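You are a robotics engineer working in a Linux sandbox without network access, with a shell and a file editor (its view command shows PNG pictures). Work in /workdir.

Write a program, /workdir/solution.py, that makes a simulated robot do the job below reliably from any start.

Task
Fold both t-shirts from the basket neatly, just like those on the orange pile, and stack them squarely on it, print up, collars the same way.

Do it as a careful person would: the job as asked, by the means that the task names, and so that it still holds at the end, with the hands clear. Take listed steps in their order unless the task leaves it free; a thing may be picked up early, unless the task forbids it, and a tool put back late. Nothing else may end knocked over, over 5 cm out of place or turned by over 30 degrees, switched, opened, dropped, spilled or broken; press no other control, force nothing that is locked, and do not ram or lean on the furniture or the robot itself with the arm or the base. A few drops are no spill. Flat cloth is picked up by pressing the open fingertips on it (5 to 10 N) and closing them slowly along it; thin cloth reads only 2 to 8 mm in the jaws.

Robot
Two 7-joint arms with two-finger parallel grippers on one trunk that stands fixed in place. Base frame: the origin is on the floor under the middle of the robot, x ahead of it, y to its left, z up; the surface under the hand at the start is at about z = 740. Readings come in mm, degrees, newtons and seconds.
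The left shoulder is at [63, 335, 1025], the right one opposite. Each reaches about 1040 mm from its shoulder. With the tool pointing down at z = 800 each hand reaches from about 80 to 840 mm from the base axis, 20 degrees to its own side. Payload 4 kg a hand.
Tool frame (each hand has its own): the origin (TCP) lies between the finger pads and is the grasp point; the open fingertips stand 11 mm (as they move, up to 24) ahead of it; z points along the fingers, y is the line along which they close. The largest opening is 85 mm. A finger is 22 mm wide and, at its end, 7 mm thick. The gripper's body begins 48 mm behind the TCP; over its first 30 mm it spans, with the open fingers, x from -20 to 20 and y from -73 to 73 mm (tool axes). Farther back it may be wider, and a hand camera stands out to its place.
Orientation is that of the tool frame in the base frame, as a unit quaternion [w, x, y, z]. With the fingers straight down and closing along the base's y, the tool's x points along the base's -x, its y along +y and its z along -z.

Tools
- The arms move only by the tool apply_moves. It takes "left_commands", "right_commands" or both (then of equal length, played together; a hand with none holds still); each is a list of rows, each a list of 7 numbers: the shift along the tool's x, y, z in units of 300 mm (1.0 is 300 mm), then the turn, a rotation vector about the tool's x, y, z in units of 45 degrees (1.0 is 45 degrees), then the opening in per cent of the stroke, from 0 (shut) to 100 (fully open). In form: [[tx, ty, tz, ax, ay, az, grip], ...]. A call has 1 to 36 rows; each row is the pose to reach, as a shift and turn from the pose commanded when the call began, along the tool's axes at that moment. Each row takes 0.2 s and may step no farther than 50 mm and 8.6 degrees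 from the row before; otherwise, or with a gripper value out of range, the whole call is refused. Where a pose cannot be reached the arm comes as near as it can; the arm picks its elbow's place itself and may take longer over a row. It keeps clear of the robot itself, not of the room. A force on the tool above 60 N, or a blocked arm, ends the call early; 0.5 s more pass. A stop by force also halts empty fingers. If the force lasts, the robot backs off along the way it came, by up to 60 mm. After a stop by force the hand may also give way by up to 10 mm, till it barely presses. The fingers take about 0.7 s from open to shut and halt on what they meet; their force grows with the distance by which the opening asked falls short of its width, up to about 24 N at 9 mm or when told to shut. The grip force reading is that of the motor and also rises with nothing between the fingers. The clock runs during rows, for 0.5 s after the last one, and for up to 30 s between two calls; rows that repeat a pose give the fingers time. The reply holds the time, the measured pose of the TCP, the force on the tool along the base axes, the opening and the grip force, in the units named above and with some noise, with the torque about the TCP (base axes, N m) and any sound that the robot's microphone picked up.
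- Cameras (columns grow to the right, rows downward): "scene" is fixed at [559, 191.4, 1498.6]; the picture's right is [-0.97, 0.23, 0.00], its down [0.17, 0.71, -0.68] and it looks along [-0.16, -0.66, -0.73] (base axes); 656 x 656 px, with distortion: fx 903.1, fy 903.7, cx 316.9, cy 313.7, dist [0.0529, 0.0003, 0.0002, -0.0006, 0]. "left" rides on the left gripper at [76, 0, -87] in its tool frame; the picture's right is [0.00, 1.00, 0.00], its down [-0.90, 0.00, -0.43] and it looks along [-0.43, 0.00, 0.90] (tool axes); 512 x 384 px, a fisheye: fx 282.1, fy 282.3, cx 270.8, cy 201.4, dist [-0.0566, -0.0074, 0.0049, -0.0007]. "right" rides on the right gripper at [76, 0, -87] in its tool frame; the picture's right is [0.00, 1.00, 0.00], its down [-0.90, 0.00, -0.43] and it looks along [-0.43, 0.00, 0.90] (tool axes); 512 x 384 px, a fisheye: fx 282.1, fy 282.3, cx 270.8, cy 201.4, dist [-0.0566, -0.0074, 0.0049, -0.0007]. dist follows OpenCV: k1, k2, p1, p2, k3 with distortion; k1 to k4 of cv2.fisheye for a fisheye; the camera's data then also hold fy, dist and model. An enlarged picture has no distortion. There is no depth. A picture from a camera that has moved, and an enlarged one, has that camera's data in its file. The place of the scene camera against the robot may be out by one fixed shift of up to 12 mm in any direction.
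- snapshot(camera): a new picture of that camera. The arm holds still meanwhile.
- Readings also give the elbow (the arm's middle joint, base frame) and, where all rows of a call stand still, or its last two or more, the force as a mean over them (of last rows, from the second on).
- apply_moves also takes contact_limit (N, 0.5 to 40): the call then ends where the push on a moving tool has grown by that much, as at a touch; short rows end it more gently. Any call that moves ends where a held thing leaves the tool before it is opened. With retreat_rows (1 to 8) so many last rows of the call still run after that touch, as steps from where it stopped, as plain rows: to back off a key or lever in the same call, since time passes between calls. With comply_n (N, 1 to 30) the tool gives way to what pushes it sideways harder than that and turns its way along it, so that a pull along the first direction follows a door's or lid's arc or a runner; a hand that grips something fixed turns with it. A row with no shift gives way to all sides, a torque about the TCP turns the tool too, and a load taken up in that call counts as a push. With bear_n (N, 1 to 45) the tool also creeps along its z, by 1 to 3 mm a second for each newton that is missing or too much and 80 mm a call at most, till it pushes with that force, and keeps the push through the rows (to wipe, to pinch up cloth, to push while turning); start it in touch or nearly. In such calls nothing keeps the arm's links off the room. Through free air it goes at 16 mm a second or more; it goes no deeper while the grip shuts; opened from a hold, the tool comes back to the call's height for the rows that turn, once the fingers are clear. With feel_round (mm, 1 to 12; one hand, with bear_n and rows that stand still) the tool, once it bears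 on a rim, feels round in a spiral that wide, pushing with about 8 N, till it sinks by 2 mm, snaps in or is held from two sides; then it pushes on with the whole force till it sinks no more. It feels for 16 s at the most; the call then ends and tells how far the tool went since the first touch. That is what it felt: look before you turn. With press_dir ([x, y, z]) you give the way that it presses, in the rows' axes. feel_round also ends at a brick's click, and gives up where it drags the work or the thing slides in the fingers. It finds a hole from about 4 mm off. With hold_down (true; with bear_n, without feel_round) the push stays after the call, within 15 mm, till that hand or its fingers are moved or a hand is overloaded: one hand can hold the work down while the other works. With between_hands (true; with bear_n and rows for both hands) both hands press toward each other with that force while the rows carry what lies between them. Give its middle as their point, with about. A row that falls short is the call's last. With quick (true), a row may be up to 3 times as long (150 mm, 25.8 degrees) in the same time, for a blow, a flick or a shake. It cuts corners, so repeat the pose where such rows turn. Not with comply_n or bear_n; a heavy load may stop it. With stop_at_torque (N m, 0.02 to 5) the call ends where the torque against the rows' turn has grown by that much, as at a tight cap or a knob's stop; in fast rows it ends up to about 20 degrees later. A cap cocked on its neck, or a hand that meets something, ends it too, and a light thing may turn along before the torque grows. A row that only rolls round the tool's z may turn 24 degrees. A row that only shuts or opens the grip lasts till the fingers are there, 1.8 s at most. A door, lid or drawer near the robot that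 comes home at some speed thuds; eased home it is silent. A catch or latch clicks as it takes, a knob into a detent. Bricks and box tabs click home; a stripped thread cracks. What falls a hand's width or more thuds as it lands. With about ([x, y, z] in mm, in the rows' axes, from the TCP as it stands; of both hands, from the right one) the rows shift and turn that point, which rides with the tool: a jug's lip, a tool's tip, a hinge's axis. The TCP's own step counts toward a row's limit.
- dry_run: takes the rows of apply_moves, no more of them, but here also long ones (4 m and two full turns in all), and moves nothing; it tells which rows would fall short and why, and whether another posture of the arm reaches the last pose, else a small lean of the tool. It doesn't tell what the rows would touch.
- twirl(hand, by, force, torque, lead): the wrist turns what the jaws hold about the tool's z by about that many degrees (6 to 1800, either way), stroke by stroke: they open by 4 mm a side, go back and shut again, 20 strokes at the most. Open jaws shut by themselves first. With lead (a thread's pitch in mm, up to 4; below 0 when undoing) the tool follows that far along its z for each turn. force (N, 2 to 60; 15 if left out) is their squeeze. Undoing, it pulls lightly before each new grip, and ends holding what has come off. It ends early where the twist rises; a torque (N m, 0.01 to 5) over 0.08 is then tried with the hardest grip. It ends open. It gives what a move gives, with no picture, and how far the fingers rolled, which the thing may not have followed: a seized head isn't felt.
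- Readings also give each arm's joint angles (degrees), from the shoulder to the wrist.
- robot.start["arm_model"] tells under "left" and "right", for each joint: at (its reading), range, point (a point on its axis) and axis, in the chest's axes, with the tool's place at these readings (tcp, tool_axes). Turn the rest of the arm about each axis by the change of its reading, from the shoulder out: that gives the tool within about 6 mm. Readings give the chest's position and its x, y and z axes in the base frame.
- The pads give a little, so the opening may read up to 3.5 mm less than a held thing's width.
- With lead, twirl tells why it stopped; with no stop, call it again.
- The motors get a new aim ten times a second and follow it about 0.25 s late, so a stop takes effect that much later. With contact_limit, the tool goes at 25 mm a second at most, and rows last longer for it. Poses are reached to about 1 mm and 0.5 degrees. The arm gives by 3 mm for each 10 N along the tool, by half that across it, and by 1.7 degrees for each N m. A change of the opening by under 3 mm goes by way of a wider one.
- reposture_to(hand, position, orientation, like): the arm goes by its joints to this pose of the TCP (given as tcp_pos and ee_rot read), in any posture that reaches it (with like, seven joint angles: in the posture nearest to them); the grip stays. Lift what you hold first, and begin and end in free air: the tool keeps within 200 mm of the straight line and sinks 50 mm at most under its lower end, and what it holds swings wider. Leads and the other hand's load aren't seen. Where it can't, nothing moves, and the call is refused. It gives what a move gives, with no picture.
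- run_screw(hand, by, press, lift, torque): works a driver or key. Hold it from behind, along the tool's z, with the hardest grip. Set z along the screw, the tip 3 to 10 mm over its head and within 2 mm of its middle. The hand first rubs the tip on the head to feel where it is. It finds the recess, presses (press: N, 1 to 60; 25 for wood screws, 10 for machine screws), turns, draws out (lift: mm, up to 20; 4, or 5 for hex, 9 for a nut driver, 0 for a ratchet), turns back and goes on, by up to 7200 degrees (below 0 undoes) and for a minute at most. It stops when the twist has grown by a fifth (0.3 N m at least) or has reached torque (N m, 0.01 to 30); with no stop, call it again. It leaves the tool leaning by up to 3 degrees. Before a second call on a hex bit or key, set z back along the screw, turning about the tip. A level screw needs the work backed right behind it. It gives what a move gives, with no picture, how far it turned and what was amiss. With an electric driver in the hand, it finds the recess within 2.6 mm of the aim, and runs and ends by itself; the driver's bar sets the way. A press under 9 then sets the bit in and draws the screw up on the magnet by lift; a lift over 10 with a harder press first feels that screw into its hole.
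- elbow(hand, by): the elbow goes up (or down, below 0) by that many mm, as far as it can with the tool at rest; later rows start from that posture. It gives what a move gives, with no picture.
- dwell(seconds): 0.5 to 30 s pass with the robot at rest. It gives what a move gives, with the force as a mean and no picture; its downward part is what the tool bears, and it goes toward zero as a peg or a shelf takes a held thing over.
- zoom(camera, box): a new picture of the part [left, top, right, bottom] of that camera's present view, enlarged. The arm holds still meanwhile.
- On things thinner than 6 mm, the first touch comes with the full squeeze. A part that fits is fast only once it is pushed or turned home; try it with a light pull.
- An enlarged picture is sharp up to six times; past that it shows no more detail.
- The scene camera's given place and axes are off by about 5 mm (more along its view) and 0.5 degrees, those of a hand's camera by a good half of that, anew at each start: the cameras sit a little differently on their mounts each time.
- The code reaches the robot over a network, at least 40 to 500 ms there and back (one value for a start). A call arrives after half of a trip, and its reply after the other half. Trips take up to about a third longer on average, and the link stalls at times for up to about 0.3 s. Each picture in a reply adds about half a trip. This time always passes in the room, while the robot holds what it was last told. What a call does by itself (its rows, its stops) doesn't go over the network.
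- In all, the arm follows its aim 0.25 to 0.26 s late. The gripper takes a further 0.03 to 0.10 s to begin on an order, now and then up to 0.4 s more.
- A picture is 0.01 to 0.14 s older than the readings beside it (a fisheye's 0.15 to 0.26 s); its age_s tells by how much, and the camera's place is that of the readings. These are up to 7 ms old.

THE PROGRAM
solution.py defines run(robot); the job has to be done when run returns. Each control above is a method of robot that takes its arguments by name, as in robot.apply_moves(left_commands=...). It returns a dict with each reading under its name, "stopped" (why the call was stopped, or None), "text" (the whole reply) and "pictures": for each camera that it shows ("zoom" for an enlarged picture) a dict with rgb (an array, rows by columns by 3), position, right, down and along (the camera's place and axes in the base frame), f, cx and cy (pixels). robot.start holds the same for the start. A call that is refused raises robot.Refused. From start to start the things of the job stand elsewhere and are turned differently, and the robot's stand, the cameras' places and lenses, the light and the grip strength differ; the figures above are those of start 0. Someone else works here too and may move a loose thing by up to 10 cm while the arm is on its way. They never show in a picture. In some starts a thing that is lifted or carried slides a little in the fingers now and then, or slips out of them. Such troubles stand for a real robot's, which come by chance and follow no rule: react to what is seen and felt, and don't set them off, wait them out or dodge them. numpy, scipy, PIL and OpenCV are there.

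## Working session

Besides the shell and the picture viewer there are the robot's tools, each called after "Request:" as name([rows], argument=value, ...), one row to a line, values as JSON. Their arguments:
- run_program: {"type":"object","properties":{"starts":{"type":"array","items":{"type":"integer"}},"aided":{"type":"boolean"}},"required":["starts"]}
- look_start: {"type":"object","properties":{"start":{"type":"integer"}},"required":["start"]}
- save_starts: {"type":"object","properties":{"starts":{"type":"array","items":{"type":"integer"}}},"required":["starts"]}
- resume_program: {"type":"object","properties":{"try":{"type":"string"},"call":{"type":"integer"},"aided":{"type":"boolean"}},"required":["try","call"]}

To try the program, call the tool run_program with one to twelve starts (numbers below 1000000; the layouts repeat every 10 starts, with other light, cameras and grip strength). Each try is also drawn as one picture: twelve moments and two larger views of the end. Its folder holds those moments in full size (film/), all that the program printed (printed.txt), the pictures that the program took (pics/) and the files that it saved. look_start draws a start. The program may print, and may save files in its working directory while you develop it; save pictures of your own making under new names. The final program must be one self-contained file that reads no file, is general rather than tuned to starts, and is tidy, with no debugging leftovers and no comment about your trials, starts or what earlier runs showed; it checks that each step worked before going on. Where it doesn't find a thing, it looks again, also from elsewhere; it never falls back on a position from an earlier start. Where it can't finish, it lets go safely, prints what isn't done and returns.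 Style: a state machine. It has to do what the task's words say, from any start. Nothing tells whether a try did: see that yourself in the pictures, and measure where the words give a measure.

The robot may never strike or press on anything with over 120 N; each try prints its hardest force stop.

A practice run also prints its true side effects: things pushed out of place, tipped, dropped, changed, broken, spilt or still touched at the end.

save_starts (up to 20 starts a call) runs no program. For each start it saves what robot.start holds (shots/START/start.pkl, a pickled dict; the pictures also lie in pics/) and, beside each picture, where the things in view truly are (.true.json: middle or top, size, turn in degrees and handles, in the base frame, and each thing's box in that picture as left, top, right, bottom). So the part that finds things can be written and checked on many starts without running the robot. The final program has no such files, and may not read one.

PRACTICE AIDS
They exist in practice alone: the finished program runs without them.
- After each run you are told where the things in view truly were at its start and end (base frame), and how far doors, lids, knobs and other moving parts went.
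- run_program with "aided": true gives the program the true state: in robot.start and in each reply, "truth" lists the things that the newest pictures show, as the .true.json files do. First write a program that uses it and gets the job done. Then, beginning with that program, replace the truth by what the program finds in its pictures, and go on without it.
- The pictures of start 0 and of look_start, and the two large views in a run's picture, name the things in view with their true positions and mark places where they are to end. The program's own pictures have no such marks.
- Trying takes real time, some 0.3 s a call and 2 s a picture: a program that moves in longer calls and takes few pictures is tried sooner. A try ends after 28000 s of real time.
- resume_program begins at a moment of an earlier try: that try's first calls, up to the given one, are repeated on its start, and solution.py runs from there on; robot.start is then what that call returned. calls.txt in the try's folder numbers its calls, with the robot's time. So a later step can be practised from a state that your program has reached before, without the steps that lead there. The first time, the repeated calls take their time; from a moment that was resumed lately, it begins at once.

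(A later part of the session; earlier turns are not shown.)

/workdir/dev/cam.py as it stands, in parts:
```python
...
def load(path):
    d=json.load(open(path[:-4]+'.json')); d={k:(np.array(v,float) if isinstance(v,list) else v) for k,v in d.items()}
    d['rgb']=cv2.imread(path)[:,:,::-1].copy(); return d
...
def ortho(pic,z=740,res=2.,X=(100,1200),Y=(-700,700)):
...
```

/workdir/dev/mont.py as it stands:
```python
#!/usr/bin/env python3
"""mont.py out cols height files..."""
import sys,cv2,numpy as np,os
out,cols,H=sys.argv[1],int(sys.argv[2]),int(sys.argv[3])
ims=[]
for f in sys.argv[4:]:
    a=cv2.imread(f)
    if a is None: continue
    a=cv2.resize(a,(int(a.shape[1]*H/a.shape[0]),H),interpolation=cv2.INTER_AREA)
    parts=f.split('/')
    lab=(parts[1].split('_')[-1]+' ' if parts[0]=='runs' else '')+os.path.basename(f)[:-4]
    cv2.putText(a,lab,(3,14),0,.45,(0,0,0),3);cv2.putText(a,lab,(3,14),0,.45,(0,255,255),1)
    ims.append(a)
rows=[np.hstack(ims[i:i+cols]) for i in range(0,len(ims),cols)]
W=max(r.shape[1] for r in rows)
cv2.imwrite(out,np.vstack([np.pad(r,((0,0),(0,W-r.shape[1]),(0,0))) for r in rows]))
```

View /workdir/view/a.png

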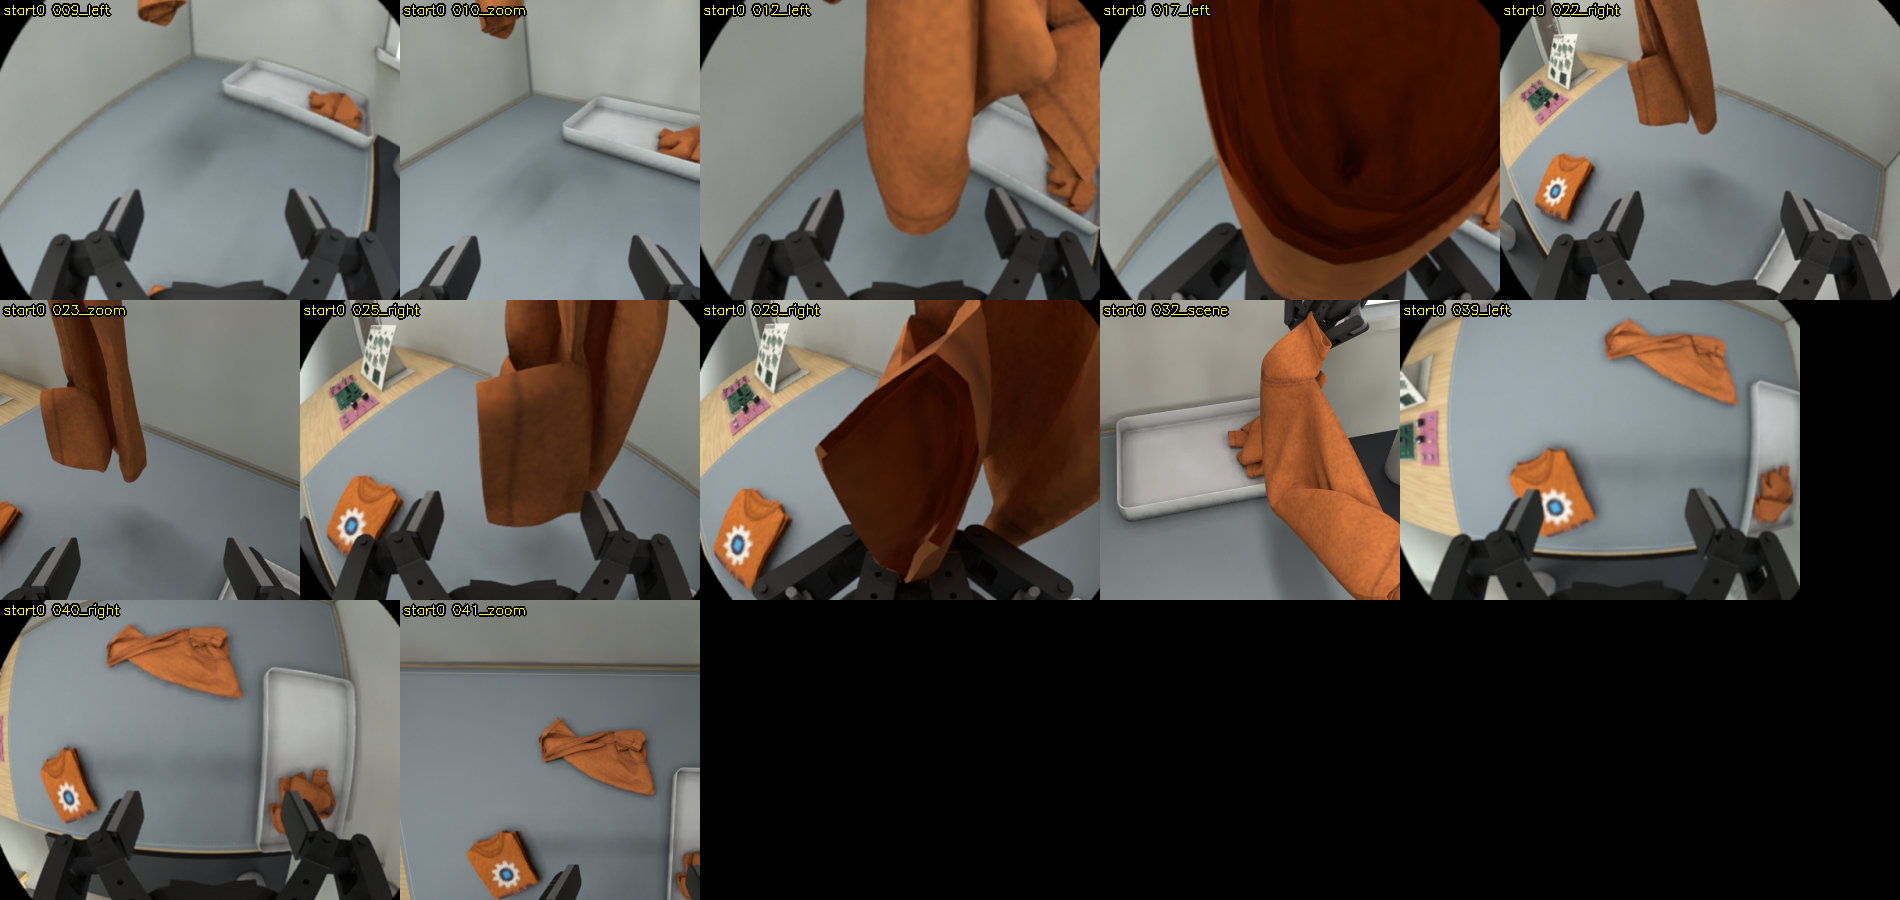

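View /workdir/view/b.png

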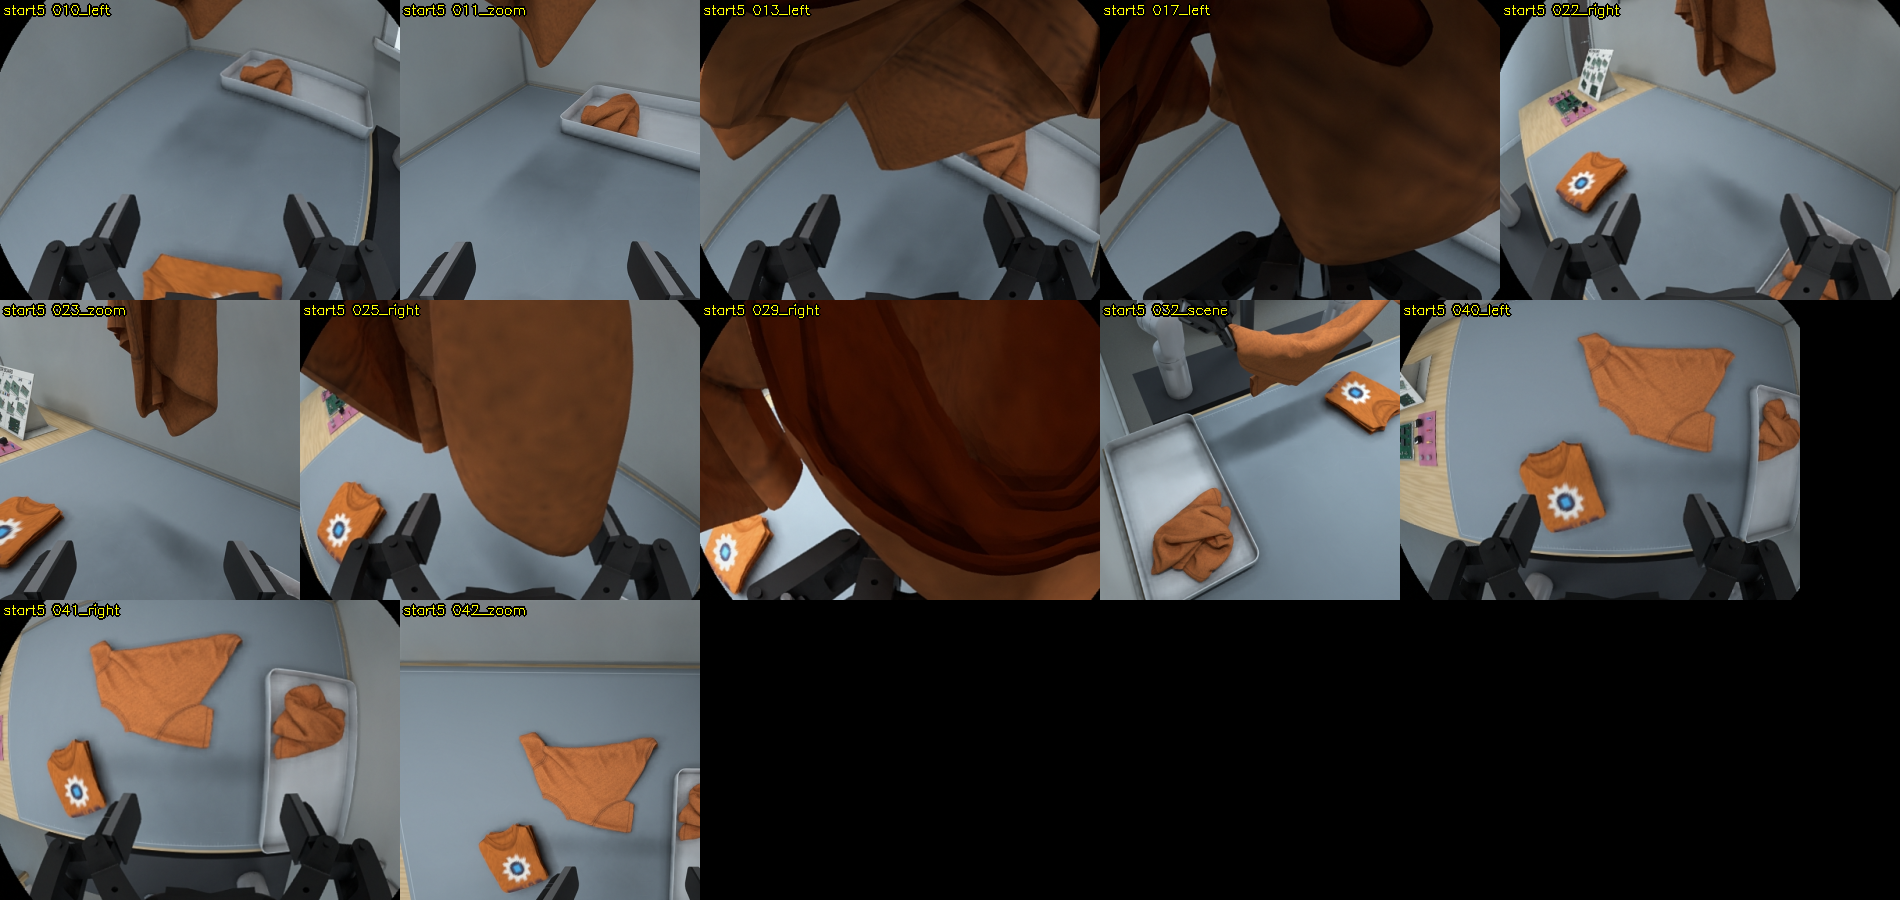

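```bash
cd /workdir/dev; python3 -c "
from cam import *
a=[ortho(load('../runs/004_start5/pics/042_zoom.png'),744,.7,(400,900),(-400,300)),ortho(load('../runs/003_start0/pics/009_zoom.png'),780,.7,(200,700),(100,500))]
cv2.imwrite('../view/a.png',np.hstack(a))
"
```

```text
(no output)
```

View /workdir/view/a.png

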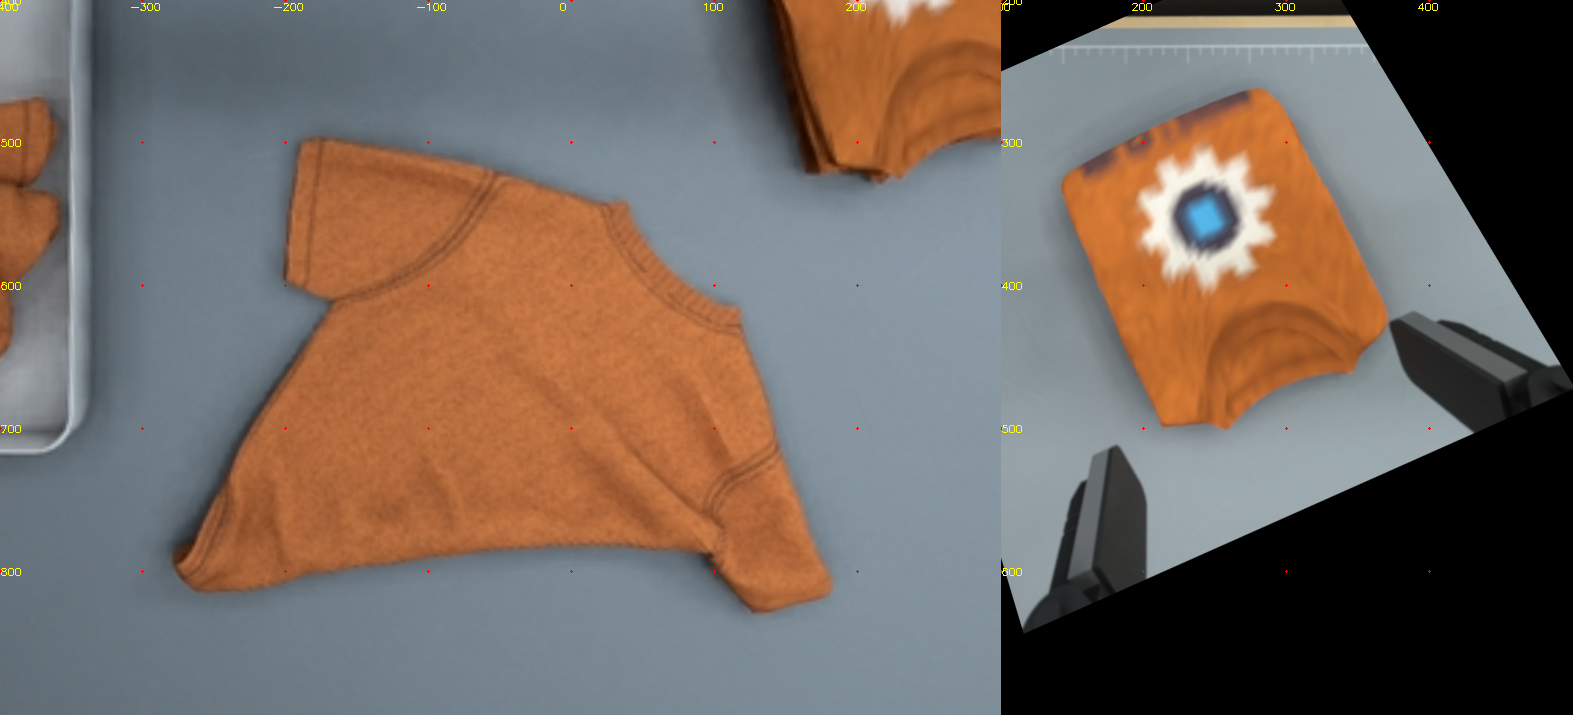

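```bash
cd /workdir
cat > dev/lib.py <<'EOF'
import time
import numpy as np
import cv2
from scipy.spatial.transform import Rotation as Rot

HANDS = ("left", "right")
TIP = 24.0
UP = np.array([0, 0, 1.0])

def rot(axis, deg):
    return Rot.from_euler(axis, deg, degrees=True).as_matrix()

def tool(heading=0.0, pitch=0.0, roll=0.0):
    return rot("z", heading) @ rot("y", -pitch) @ rot("z", roll) @ np.diag([1.0, -1.0, -1.0])

def quat(R):
    x, y, z, w = Rot.from_matrix(R).as_quat()
    return [float(w), float(x), float(y), float(z)]

def short(w):
    return 56.8 - np.sqrt(57**2 - (w / 2 - 5.1)**2)

class Arms:
    """poses are of the shut fingertips; grips in mm"""
    def __init__(self, robot):
        self.robot = robot
        self.last = robot.start
        self.aim = {}
        self.T0 = time.time()
        for h in HANDS:
            o = robot.start[h + "_opening"]
            self.aim[h] = (*self.measured(h), 0.0 if o < 25 else min(o, 85.0))

    def measured(self, h):
        w, x, y, z = self.last[h + "_ee_rot"]
        R = Rot.from_quat([x, y, z, w]).as_matrix()
        return np.array(self.last[h + "_tcp_pos"], float) + TIP * R[:, 2], R

    def play(self, paths, **kw):
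        n = max(len(p) for p in paths.values())
        for a in range(0, n, 36):
            args = {}
            for h, path in paths.items():
                p0, R0, _ = self.aim[h]
                rows = [[*(R0.T @ (p - TIP * R[:, 2] - p0 + TIP * R0[:, 2]) / 300), *(Rot.from_matrix(R0.T @ R).as_rotvec(degrees=True) / 45), min(100, g / .85)] for p, R, g in path[a:a + 36]]
                args[h + "_commands"] = np.array(rows).tolist()
            t = time.time(); t0 = self.last["time_s"]
            self.last = r = self.robot.apply_moves(**args, **kw)
            msg = ""
            for h, path in paths.items():
                p, R, g = path[a:a + 36][-1]
                pm, Rm = self.measured(h)
                F = np.array(r[h + "_ft_force"])
                msg += " | %s tip %s err %s o %.1f F %s" % (h[0], pm.round(1).tolist(), (pm - p).round(1).tolist(), r[h + "_opening"], F.tolist())
                if np.linalg.norm(F) > 3:
                    pm = pm - .15 * F - .15 * Rm[:, 2] * (F @ Rm[:, 2])
                rv = Rot.from_matrix(R.T @ Rm).as_rotvec()
                k = 1.0 if r["stopped"] or "bear_n" in kw or np.linalg.norm(pm - p) > 4 else .5
                kr = 1.0 if r["stopped"] or np.linalg.norm(rv) > .025 else .3
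                self.aim[h] = (p + k * (pm - p), R @ Rot.from_rotvec(kr * rv).as_matrix(), g)
            print("%d rows %.1fs/%.0f" % (len(rows), r["time_s"] - t0, time.time() - t), r["stopped"] or "", msg, *[l for l in r["text"].split("\n") if not l.startswith(("left_", "right_", "chest", "time_s")) and "allow a turn" not in l])
            if r["stopped"]:
                break
        return self.last

    def go(self, *ways, step=40.0, turn=8.0, **kw):
        hands = [h for h in HANDS if any(h in w for w in ways)]
        cur = {h: self.aim[h] for h in hands}
        paths = {h: [] for h in hands}
        for w in ways:
            n, seg = w.get("rows", 1), {}
            for h in hands:
                p0, R0, g0 = cur[h]
                p, R, g = w.get(h, cur[h])
                cur[h] = p, R, g = (p0 if p is None else np.array(p, float), R0 if R is None else R, g0 if g is None else g)
                rv = Rot.from_matrix(R0.T @ R).as_rotvec()
                seg[h] = (p0, R0, g0, rv)
                n = max(n, int(np.ceil(np.linalg.norm(p - p0) / step)), int(np.ceil(np.degrees(np.linalg.norm(rv)) / turn)))
            for h, (p0, R0, g0, rv) in seg.items():
                p, R, g = cur[h]
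                paths[h] += [(p0 + (p - p0) * k / n, R0 @ Rot.from_rotvec(rv * k / n).as_matrix(), g0 + (g - g0) * k / n) for k in range(1, n + 1)]
        return self.play(paths, **kw)

    def fly(self, *ways):
        return self.go(*ways, step=90, turn=18, quick=True)

    def pinch(self, force=7, z=748, **g):
        self.fly({h: ([*xy, 830], R, w) for h, (xy, R, w) in g.items()})
        self.go({h: ([*xy, 770], R, w) for h, (xy, R, w) in g.items()}, {h: (np.array([*xy, z]) + short(w) * R[:, 2], R, w) for h, (xy, R, w) in g.items()} | dict(rows=2))
        self.go({h: (None, None, None) for h in g} | dict(rows=3), {h: (None, None, 0) for h in g} | dict(rows=5), bear_n=force)

    def look(self, x=480, y=-100, tag=None):
        self.fly(dict(left=([x, y + 130, 1130], tool(0, 18), 85), right=([x, y - 130, 1130], tool(0, 18), 85)))
        r = self.robot.zoom(camera="right", box=[20, 0, 340, 290])
        print("joints", self.last["left_joint angles"], self.last["right_joint angles"])
        return self.truth(r)

    def truth(self, r=None):
        t = max([t for t in (r or self.last)["truth"] if t["name"] == "orange t-shirt"], key=lambda t: t["centre"][1])
        print("TRUTH", t["own_corners"], t["neck"], t["lies_open"], t["top_z"], t["corners"], "real", round(time.time() - self.T0))
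        return np.array(t["own_corners"] + [t["neck"]])

EOF
cat > dev/e3.py <<'EOF'
def run(robot):
    A = Arms(robot)
    A.pinch(left=((716, 128), tool(-45, 0, -90), 45), right=((537, -55), tool(-45, 0, 90), 45))
    A.go(dict(left=([716, 128, 830], None, 0), right=([537, -55, 830], None, 0)), step=30)
    robot.snapshot(camera="right"); robot.snapshot(camera="scene")
    yc, hw = -88, 128
    def both(x, z, pitch, g=0, dw=0):
        return dict(left=([x, yc + hw + dw, z], tool(0, pitch, -90), g), right=([x, yc - hw - dw, z], tool(0, pitch, 90), g))
    A.go(both(700, 1170, 35), both(830, 1160, 48))
    A.truth(robot.snapshot(camera="scene"))
    A.go(both(770, 1080, 42), both(480, 800, 35), both(440, 760, 35))
    A.go(both(440, 752, 35, 25) | dict(rows=2), both(410, 760, 35, 25) | dict(rows=2), both(390, 840, 35, 25))
    A.look()
EOF
cat dev/lib.py dev/e3.py > solution.py; tail -8 runs/004_start5/calls.txt
```

```text
31 60.6 s apply_moves
32 60.6 s snapshot
33 60.7 s snapshot
34 60.8 s zoom
35 62.4 s dwell
36 64.0 s dwell
37 65.5 s dwell
38 67.0 s dwell
```

Request:
resume_program(try="004_start5", call=35, aided=true)

```text
start 5: the program ran to its end; ended at 88 s after 12 calls; force stops 0; side effects: none; picture: runs/005_start5/film.png
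truly, at the start (base frame, mm): orange t-shirt middle [571.0, -463.0, 770.0], its own corners (two of the hem, then the upper outer ends) [[553.0, -455.0, 745.0], [587.0, -514.0, 745.0], [609.0, -550.0, 749.0], [505.0, -390.0, 745.0]], the middle of its top edge [571.0, -578.0, 745.0], 24% lying open; orange t-shirt middle [332.0, -470.0, 766.0], its own corners (two of the hem, then the upper outer ends) [[383.0, -464.0, 749.0], [364.0, -472.0, 746.0], [294.0, -413.0, 745.0], [416.0, -549.0, 745.0]], the middle of its top edge [284.0, -515.0, 746.0], 23% lying open; shirt basket middle [456.0, -479.0, 765.0], turned -90.0 degrees; folded orange t-shirt middle [407.0, 216.0, 771.0], turned -70.0 degrees; folded orange t-shirt middle [416.0, 225.0, 750.0], turned -72.0 degrees
truly, at the end (base frame, mm): orange t-shirt middle [571.0, -463.0, 770.0], its own corners (two of the hem, then the upper outer ends) [[553.0, -455.0, 745.0], [587.0, -514.0, 745.0], [609.0, -550.0, 749.0], [505.0, -390.0, 745.0]], the middle of its top edge [571.0, -578.0, 745.0], 24% lying open; orange t-shirt middle [588.0, -94.0, 745.0], its own corners (two of the hem, then the upper outer ends) [[802.0, 55.0, 742.0], [817.0, -240.0, 748.0], [492.0, -303.0, 751.0], [467.0, 110.0, 741.0]], the middle of its top edge [393.0, -97.0, 742.0], 93% lying open; folded orange t-shirt middle [407.0, 216.0, 771.0], turned -70.0 degrees
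8 rows 2.8s/3   | l tip [711.2, 119.9, 831.1] err [-4.8, -8.1, 1.1] o 44.8 F [0.9, -0.2, -0.4] | r tip [542.6, -56.8, 830.7] err [5.6, -1.8, 0.7] o 44.9 F [0.0, -0.4, 0.8]
4 rows 1.4s/5   | l tip [714.6, 131.7, 745.2] err [-1.4, 3.7, -0.3] o 44.8 F [0.5, -1.1, -0.5] | r tip [535.4, -53.2, 742.5] err [-1.6, 1.8, -3.0] o 44.9 F [0.4, 0.3, 0.1]
8 rows 7.7s/48   | l tip [717.4, 130.5, 742.4] err [2.1, 0.6, -2.9] o 8.5 F [1.3, -2.1, 7.6] | r tip [537.3, -53.2, 742.0] err [1.1, 0.8, -2.0] o 3.5 F [0.1, -0.7, 8.2]
4 rows 1.4s/30   | l tip [713.7, 129.0, 827.5] err [-2.3, 1.0, -2.5] o 2.4 F [-0.7, 0.5, -1.2] | r tip [537.1, -54.9, 828.8] err [0.1, 0.1, -1.2] o 3.3 F [0.0, 1.0, -1.3]
15 rows 3.9s/27   | l tip [830.8, 38.4, 1159.7] err [0.8, -1.6, -0.3] o 2.4 F [1.2, 0.0, 0.5] | r tip [827.9, -215.9, 1157.5] err [-2.1, 0.1, -2.5] o 3.3 F [0.6, 0.7, -0.2]
TRUTH [[862.0, 50.0, 789.0], [890.0, -242.0, 793.0], [793.0, -298.0, 1096.0], [773.0, 98.0, 1096.0]] [792.0, -96.0, 1126.0] 0.24 1172.0 [[771.0, 101.0, 1084.0], [793.0, -298.0, 1084.0], [851.0, -298.0, 1062.0], [874.0, 50.0, 791.0]] real 120
16 rows 4.9s/23   | l tip [437.0, 41.0, 760.7] err [-3.0, 1.0, 0.7] o 2.4 F [0.5, 1.0, -0.9] | r tip [458.7, -216.8, 773.8] err [18.7, -0.8, 13.8] o 3.3 F [-0.5, 0.1, -0.2] right hand out of reach, approached as far as the arm can: row 16 (row 16: joint 4 at its end (1 is at the shoulder); short by 26.0 mm and 0.0 degrees)
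7 rows 1.0s/4   | l tip [439.7, 41.3, 755.7] err [49.7, 1.3, -84.3] o 12.4 F [-0.1, -0.3, -0.4] | r tip [457.4, -217.1, 772.2] err [67.4, -1.1, -67.8] o 12.5 F [-0.9, 0.2, 0.5] right hand out of reach, approached as far as the arm can: row 1 (row 1: joint 4 at its end (1 is at the shoulder); short by 11.0 mm and 0.0 degrees)
6 rows 2.3s/10   | l tip [476.9, 31.7, 1131.6] err [-3.1, 1.7, 1.6] o 85.1 F [0.9, -0.1, -0.7] | r tip [476.1, -229.0, 1131.2] err [-3.9, 1.0, 1.2] o 85.4 F [0.9, -0.1, 0.6]
joints [9.4, 25.4, -58.3, 68.1, 37.3, 88.8, -61.2] [-48.0, 24.4, -97.1, 86.2, 37.4, 83.7, -46.8]
TRUTH [[802.0, 55.0, 742.0], [817.0, -240.0, 748.0], [492.0, -303.0, 751.0], [467.0, 110.0, 741.0]] [393.0, -97.0, 742.0] 0.93 774.0 [[467.0, 120.0, 745.0], [468.0, -290.0, 765.0], [816.0, -249.0, 744.0], [803.0, 67.0, 742.0]] real 160
```

```bash
cd /workdir; dev/mont.py view/a.png 4 460 $(ls runs/005_start5/pics/*.png | tail -n 4); tail -13 runs/005_start5/calls.txt
```

```text
35 62.4 s dwell
36 65.2 s apply_moves
37 66.6 s apply_moves
38 74.3 s apply_moves
39 75.7 s apply_moves
40 75.7 s snapshot
41 75.8 s snapshot
42 79.6 s apply_moves
43 79.7 s snapshot
44 84.5 s apply_moves
45 85.5 s apply_moves
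46 87.8 s apply_moves
47 87.9 s zoom
```

View /workdir/view/a.png

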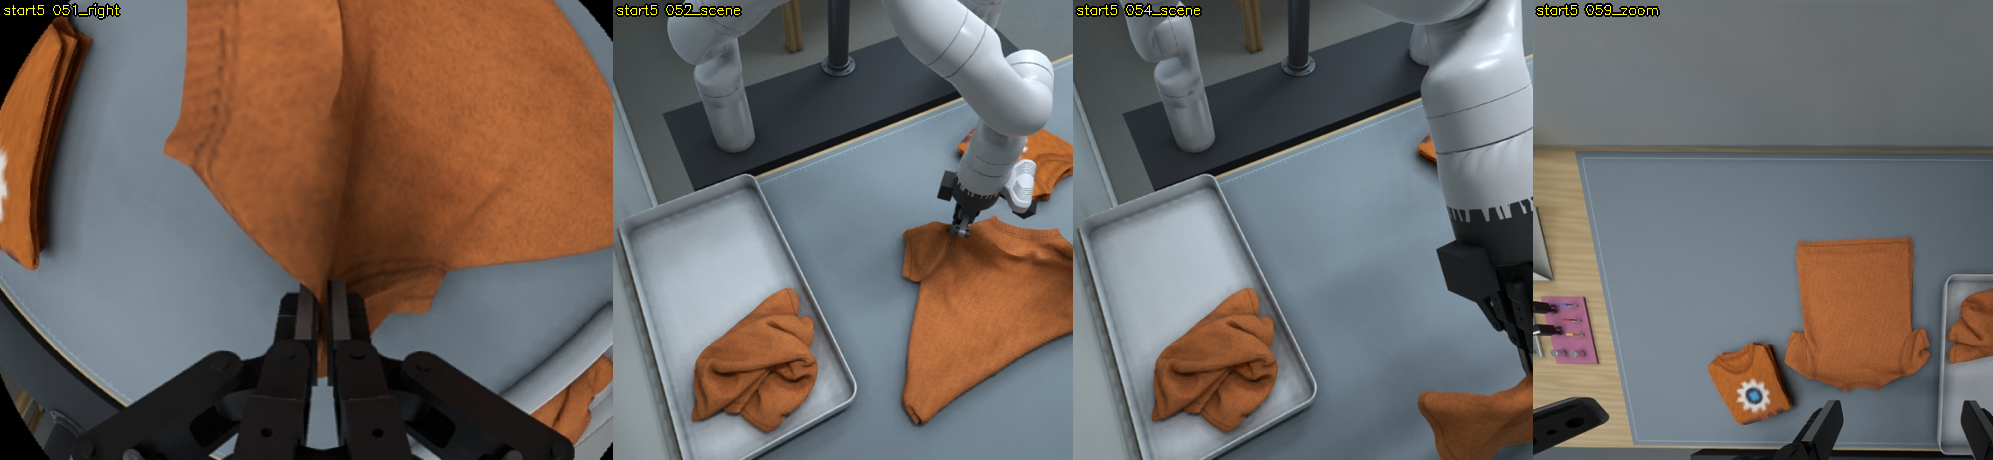

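```bash
cd /workdir/dev; python3 -c "
from cam import *
a=[ortho(load('../runs/005_start5/pics/059_zoom.png'),744,.8,(300,900),(-400,300))]
cv2.imwrite('../view/a.png',np.hstack(a))
"
```

```text
(no output)
```

View /workdir/view/a.png

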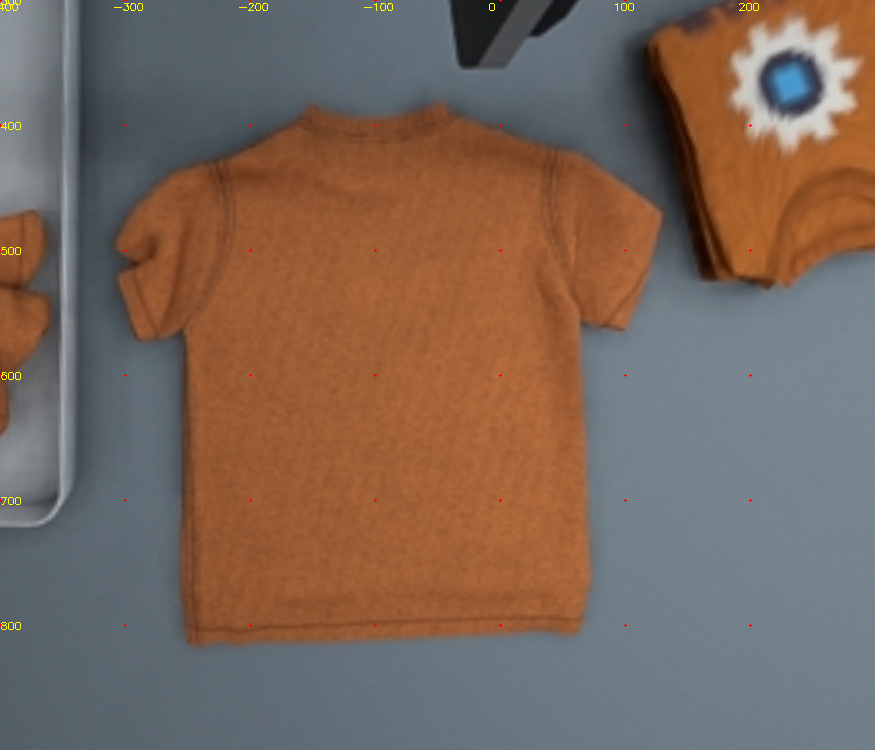

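```bash
cd /workdir; python3 - <<'EOF'
s=open('dev/lib.py').read()
a=s.index('                k = 1.0 if r["stopped"]'); b=s.index('                self.aim[h] = (p + k')
s=s[:a]+'''                chunk = [self.aim[h]] + path[a:a + 36]
                slow = np.linalg.norm(chunk[-1][0] - chunk[-2][0]) < 15 and np.abs(chunk[-1][1] - chunk[-2][1]).max() < .03
                lost = r["stopped"] or "bear_n" in kw or "short by" in r["text"] or np.linalg.norm(pm - p) > 20
                k = kr = 1.0 if lost else .6 if slow and np.linalg.norm(F) < 3 else 0.0
'''+s[b:]
a=s.index('    def pinch('); b=s.index('    def look(')
s=s[:a]+'''    def pinch(self, force=7, z=742, rows=5, **g):
        self.fly({h: ([*xy, 830], R, w) for h, (xy, R, w) in g.items()}, {h: ([*xy, 790], R, w) for h, (xy, R, w) in g.items()}, dict(rows=1))
        r = self.go({h: (np.array([*xy, z + 8]), R, w) for h, (xy, R, w) in g.items()}, {h: (np.array([*xy, z]) + short(w) * R[:, 2], R, w) for h, (xy, R, w) in g.items()} | dict(rows=2))
        zz = {h: z + .3 * (r[h + "_ft_force"][2] - force) for h in g}
        self.go({h: (np.array([*xy, zz[h]]) + short(w) * R[:, 2], R, w) for h, (xy, R, w) in g.items()},
                {h: ([*xy, zz[h]], R, 0) for h, (xy, R, w) in g.items()} | dict(rows=rows),
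                {h: ([*xy, zz[h] + 3], R, 0) for h, (xy, R, w) in g.items()} | dict(rows=2),
                {h: ([*xy, zz[h] + 12], R, 0) for h, (xy, R, w) in g.items()})

    def arc(self, h, to, height, zend=757, R=None, n=10):
        p0 = self.aim[h][0]; R0 = self.aim[h][1]
        rv = np.zeros(3) if R is None else Rot.from_matrix(R0.T @ R).as_rotvec()
        return [{h: ([*(p0[:2] + (np.array(to) - p0[:2]) * (1 - np.cos(t)) / 2), p0[2] + (zend - p0[2]) * t / np.pi + height * np.sin(t)], R0 @ Rot.from_rotvec(rv * t / np.pi).as_matrix(), 0)} for t in np.linspace(0, np.pi, n + 1)[1:]]

'''+s[b:]
open('dev/lib.py','w').write(s)
EOF
cat > dev/e4.py <<'EOF'
def run(robot):
    A = Arms(robot)
    def rel(h, xy, d):
        return [{h: (None, None, 22), "rows": 2}, dict(rows=1), {h: ([xy[0], xy[1] + d, 780], None, 22)}, {h: ([xy[0], xy[1] + d, 850], None, 22)}]
    A.pinch(left=((510, 98), tool(0, 5), 40), right=((520, -288), tool(0, 5), 40))
    A.go(*A.arc("right", (520, -92), 70), *rel("right", (520, -92), 10), dict(right=([520, -260, 900], None, None)))
    A.go(*A.arc("left", (510, -102), 70), *rel("left", (510, -102), -10))
    A.look()
    A.pinch(left=((780, 56), tool(0, 22), 40), right=((788, -240), tool(0, 22), 40))
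    A.go(*A.arc("right", (788, -132), 35, n=6), *rel("right", (788, -132), 8), dict(right=([740, -260, 900], None, None)))
    A.go(*A.arc("left", (780, -52), 35, n=6), *rel("left", (780, -52), -8))
    A.look()
EOF
cat > dev/ov.py <<'EOF'
#!/usr/bin/env python3
"""ov.py x0 x1 y0 y1 res cols files"""
import sys; sys.path.insert(0,'/workdir/dev')
from cam import *
x0,x1,y0,y1=map(int,sys.argv[1:5]); res=float(sys.argv[5]); cols=int(sys.argv[6])
ims=[ortho(load(f),748,res,(x0,x1),(y0,y1)) for f in sys.argv[7:]]
while len(ims)%cols: ims.append(ims[0]*0)
cv2.imwrite('/workdir/view/a.png',np.vstack([np.hstack(ims[i:i+cols]) for i in range(0,len(ims),cols)]))
EOF
chmod +x dev/ov.py
cat dev/lib.py dev/e4.py > solution.py
```

```text
(no output)
```

Request:
resume_program(try="005_start5", call=47, aided=true)

```text
start 5: the program ran to its end; ended at 139 s after 14 calls; force stops 0; side effects: none; picture: runs/006_start5/film.png
truly, at the start (base frame, mm): orange t-shirt middle [571.0, -463.0, 770.0], its own corners (two of the hem, then the upper outer ends) [[553.0, -455.0, 745.0], [587.0, -514.0, 745.0], [609.0, -550.0, 749.0], [505.0, -390.0, 745.0]], the middle of its top edge [571.0, -578.0, 745.0], 24% lying open; orange t-shirt middle [332.0, -470.0, 766.0], its own corners (two of the hem, then the upper outer ends) [[383.0, -464.0, 749.0], [364.0, -472.0, 746.0], [294.0, -413.0, 745.0], [416.0, -549.0, 745.0]], the middle of its top edge [284.0, -515.0, 746.0], 23% lying open; shirt basket middle [456.0, -479.0, 765.0], turned -90.0 degrees; folded orange t-shirt middle [407.0, 216.0, 771.0], turned -70.0 degrees; folded orange t-shirt middle [416.0, 225.0, 750.0], turned -72.0 degrees
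truly, at the end (base frame, mm): orange t-shirt middle [571.0, -463.0, 770.0], its own corners (two of the hem, then the upper outer ends) [[553.0, -455.0, 745.0], [587.0, -514.0, 745.0], [609.0, -550.0, 749.0], [505.0, -390.0, 745.0]], the middle of its top edge [571.0, -578.0, 745.0], 24% lying open; orange t-shirt middle [587.0, -93.0, 748.0], its own corners (two of the hem, then the upper outer ends) [[752.0, 78.0, 742.0], [821.0, -198.0, 754.0], [508.0, -78.0, 760.0], [490.0, -99.0, 776.0]], the middle of its top edge [392.0, -91.0, 742.0], 58% lying open; folded orange t-shirt middle [407.0, 216.0, 771.0], turned -70.0 degrees; folded orange t-shirt middle [416.0, 225.0, 750.0], turned -72.0 degrees
6 rows 1.8s/2   | l tip [512.6, 93.8, 788.4] err [2.6, -4.2, -1.6] o 39.9 F [0.0, 1.1, 0.0] | r tip [520.9, -287.7, 792.5] err [0.9, 0.3, 2.5] o 40.8 F [-0.9, 0.1, -0.4]
4 rows 1.4s/7   | l tip [510.9, 96.4, 741.3] err [0.7, -1.6, 1.1] o 40.2 F [-1.0, -0.2, 3.7] | r tip [520.5, -290.4, 743.6] err [0.4, -2.4, 3.4] o 40.8 F [-2.2, 1.0, 8.3]
9 rows 8.6s/68   | l tip [512.2, 97.7, 751.4] err [2.2, -0.3, -1.6] o 4.5 F [-0.3, -0.3, 0.3] | r tip [520.9, -289.2, 754.1] err [0.9, -1.2, -0.3] o 3.7 F [-1.1, 0.5, 0.9]
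21 rows 10.5s/98   | r tip [522.5, -261.4, 902.8] err [2.5, -1.4, 2.8] o 21.7 F [0.6, -0.2, 0.0]
16 rows 4.4s/36   | l tip [509.3, -114.7, 848.5] err [-0.7, -2.7, -1.5] o 22.4 F [0.8, 0.0, 0.3]
4 rows 2.3s/6   | l tip [486.5, 33.0, 1133.8] err [6.5, 3.0, 3.8] o 85.1 F [0.2, -0.4, 0.2] | r tip [482.4, -228.0, 1131.3] err [2.4, 2.0, 1.3] o 85.1 F [-0.3, -0.1, -0.6]
joints [9.8, 25.5, -56.3, 66.9, 36.7, 88.5, -59.5] [-44.8, 25.2, -95.1, 84.8, 38.6, 85.0, -47.3]
TRUTH [[755.0, 64.0, 742.0], [811.0, -211.0, 754.0], [506.0, -78.0, 759.0], [487.0, -98.0, 776.0]] [392.0, -91.0, 742.0] 0.57 781.0 [[380.0, -37.0, 742.0], [407.0, -181.0, 746.0], [810.0, -221.0, 751.0], [752.0, 71.0, 750.0]] real 220
7 rows 2.1s/2   | l tip [781.0, 59.2, 792.0] err [1.0, 3.2, 2.0] o 40.1 F [-0.3, 0.2, 0.0] | r tip [789.2, -241.0, 788.4] err [1.2, -1.0, -1.6] o 40.1 F [-0.5, -0.3, 0.7]
4 rows 1.3s/5   | l tip [782.3, 54.1, 743.7] err [1.6, -1.9, 3.4] o 40.5 F [-0.4, 0.8, 5.6] | r tip [790.4, -240.3, 745.3] err [1.7, -0.3, 4.9] o 40.1 F [0.3, -0.4, 3.9]
9 rows 8.2s/40   | l tip [778.6, 54.4, 750.1] err [-1.4, -1.6, -3.5] o 0.2 F [0.2, 0.2, 0.5] | r tip [789.3, -242.0, 753.2] err [1.3, -2.0, 0.1] o 0.0 F [1.1, 0.1, -0.6]
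16 rows 4.3s/14   | r tip [737.2, -262.7, 900.4] err [-2.8, -2.7, 0.4] o 21.9 F [0.5, 0.8, -0.8]
12 rows 3.4s/4   | l tip [777.5, -62.0, 852.0] err [-2.5, -2.0, 2.0] o 22.0 F [0.2, 0.4, -1.2]
5 rows 2.6s/3   | l tip [481.6, 27.7, 1127.0] err [1.6, -2.3, -3.0] o 85.0 F [-0.4, 0.6, 0.4] | r tip [481.8, -230.9, 1133.6] err [1.8, -0.9, 3.6] o 85.3 F [-0.1, 0.0, 1.0]
joints [10.9, 25.4, -55.8, 68.2, 36.8, 87.6, -60.8] [-46.0, 24.8, -95.1, 84.4, 37.6, 84.8, -46.1]
TRUTH [[752.0, 78.0, 742.0], [821.0, -198.0, 754.0], [508.0, -78.0, 760.0], [490.0, -99.0, 776.0]] [392.0, -91.0, 742.0] 0.58 781.0 [[380.0, -37.0, 742.0], [407.0, -180.0, 746.0], [818.0, -206.0, 761.0], [748.0, 85.0, 750.0]] real 289
```

```bash
cd /workdir; dev/ov.py 300 900 -400 200 1 2 $(ls runs/006_start5/pics/*zoom.png | tail -n 2)
```

```text
(no output)
```

View /workdir/view/a.png

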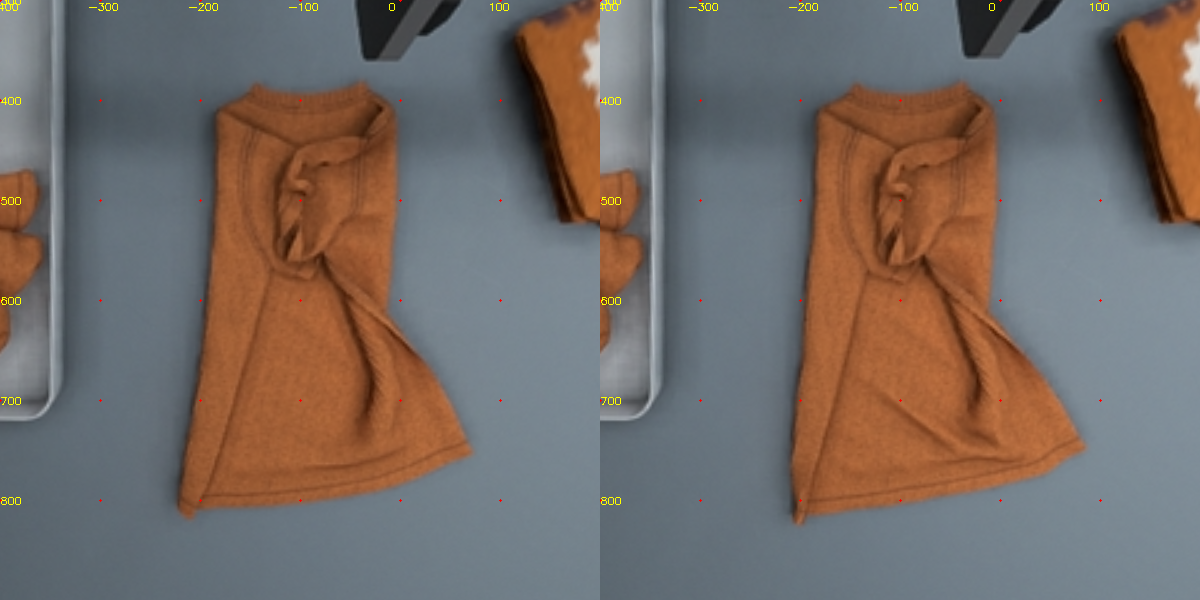

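```bash
cd /workdir; cat >> dev/lib.py <<'EOF'

SH = dict(left=np.array([60., 330, 1025]), right=np.array([60., -330, 1025]))
UPPER, FORE, HAND = 421.0, 314.4, 333.5

def arm_shape(h, p, R):
    w = np.asarray(p, float) - HAND * R[:, 2]
    d = w - SH[h]; D = np.linalg.norm(d); d = d / D
    a = (D * D + UPPER**2 - FORE**2) / (2 * D)
    up = UP - d * d[2]; up /= np.linalg.norm(up)
    e = SH[h] + a * d + np.sqrt(max(UPPER**2 - a * a, 0)) * up
    f = (w - e) / np.linalg.norm(w - e)
    return e, w, D, np.degrees(np.arccos(np.clip(f @ R[:, 2], -1, 1)))

def lean(h, p, R):
    d = np.asarray(p, float) - SH[h]
    ax = np.cross(d, UP); ax /= np.linalg.norm(ax)
    for t in range(0, 100):
        R2 = Rot.from_rotvec(ax * t, degrees=True).as_matrix() @ R
        e, w, D, b = arm_shape(h, p, R2)
        if D < 705 and b < 106:
            return R2
    raise ValueError(p)

def posture(A, h, p, R):
    e, w, D, b = arm_shape(h, p, R)
    s = -1 if h == "left" else 1
    d = w - SH[h]; hd = np.degrees(np.arctan2(d[1], d[0]))
    M = rot("z", hd)
    u = M.T @ (e - SH[h]); f = M.T @ (w - e)
    q2 = np.degrees(np.arctan2(u[0], u[2])); q24 = np.degrees(np.arctan2(f[0], f[2])) % 360
    a5, q6, a7 = Rot.from_matrix((M @ rot("y", q24)).T @ R @ rot("z", 180)).as_euler("ZYZ", degrees=True)
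    like = [s * hd, q2, 0, q24 - q2, -s * a5, q6, -s * a7]
    t = time.time(); t0 = A.last["time_s"]
    A.last = r = A.robot.reposture_to(hand=h, position=(np.array(p) - TIP * R[:, 2]).tolist(), orientation=quat(R), like=[float(v) for v in like])
    print("posture", h, np.round(like, 1), r[h + "_joint angles"], "%.1f/%.0f" % (r["time_s"] - t0, time.time() - t), (A.measured(h)[0] - p).round(1), r["stopped"])
    A.aim[h] = (np.array(p, float), R, A.aim[h][2])

def pinch2(A, force=7, z=742, rows=2, **g):
    for h, (xy, R, w) in g.items():
        posture(A, h, [*xy, 850], R)
    A.go({h: ([*xy, 780], R, w) for h, (xy, R, w) in g.items()}, dict(rows=1))
    r = A.go({h: (np.array([*xy, z + 8]), R, w) for h, (xy, R, w) in g.items()}, {h: (np.array([*xy, z]) + short(w) * R[:, 2], R, w) for h, (xy, R, w) in g.items()} | dict(rows=2))
    zz = {h: z + .3 * (r[h + "_ft_force"][2] - force) for h in g}
    A.go({h: (np.array([*xy, zz[h]]) + short(w) * R[:, 2], R, w) for h, (xy, R, w) in g.items()},
            {h: ([*xy, zz[h]], R, 0) for h, (xy, R, w) in g.items()} | dict(rows=rows),
            {h: ([*xy, zz[h] + 12], R, 0) for h, (xy, R, w) in g.items()})

EOF
cat > dev/e5.py <<'EOF'
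def run(robot):
    import os
    N = int(os.getcwd().split("/")[-1][:3]); print(N, time.ctime())
    A = Arms(robot)
    a, b, hw = [((790, 160), (510, -155), 212), ((752, 143), (520, -107), 172)][N % 2]
    pinch2(A, right=(b, tool(-45, 0, 90), 40), left=(a, tool(45, 20, -180) if 0 else tool(30, 18), 40))
    yc = -88
    def both(x, z, pitch, g=0, dw=0):
        pl, pr = [x, yc + hw + dw, z], [x, yc - hw - dw, z]
        return dict(left=(pl, lean("left", pl, tool(0, pitch, 80)), g), right=(pr, lean("right", pr, tool(0, pitch, 90)), g))
    A.go(dict(left=([*a, 830], None, 0), right=([*b, 830], None, 0)), both(700, 1150, 0), both(830, 1130, 0))
    A.truth(); print(A.last["left_joint angles"], A.last["right_joint angles"])
    x = 440 + (hw - 128) * .6
    A.go(both(770, 1050, 20), both(x + 40, 795, 25), both(x, 756, 30))
    A.go(both(x - 3, 752, 30, 22), both(x - 25, 762, 30, 22) | dict(rows=2), both(x - 30, 840, 20, 22))
    print(A.last["left_joint angles"], A.last["right_joint angles"])
    A.look()
EOF
cat dev/lib.py dev/e5.py > solution.py
```

```text
(no output)
```

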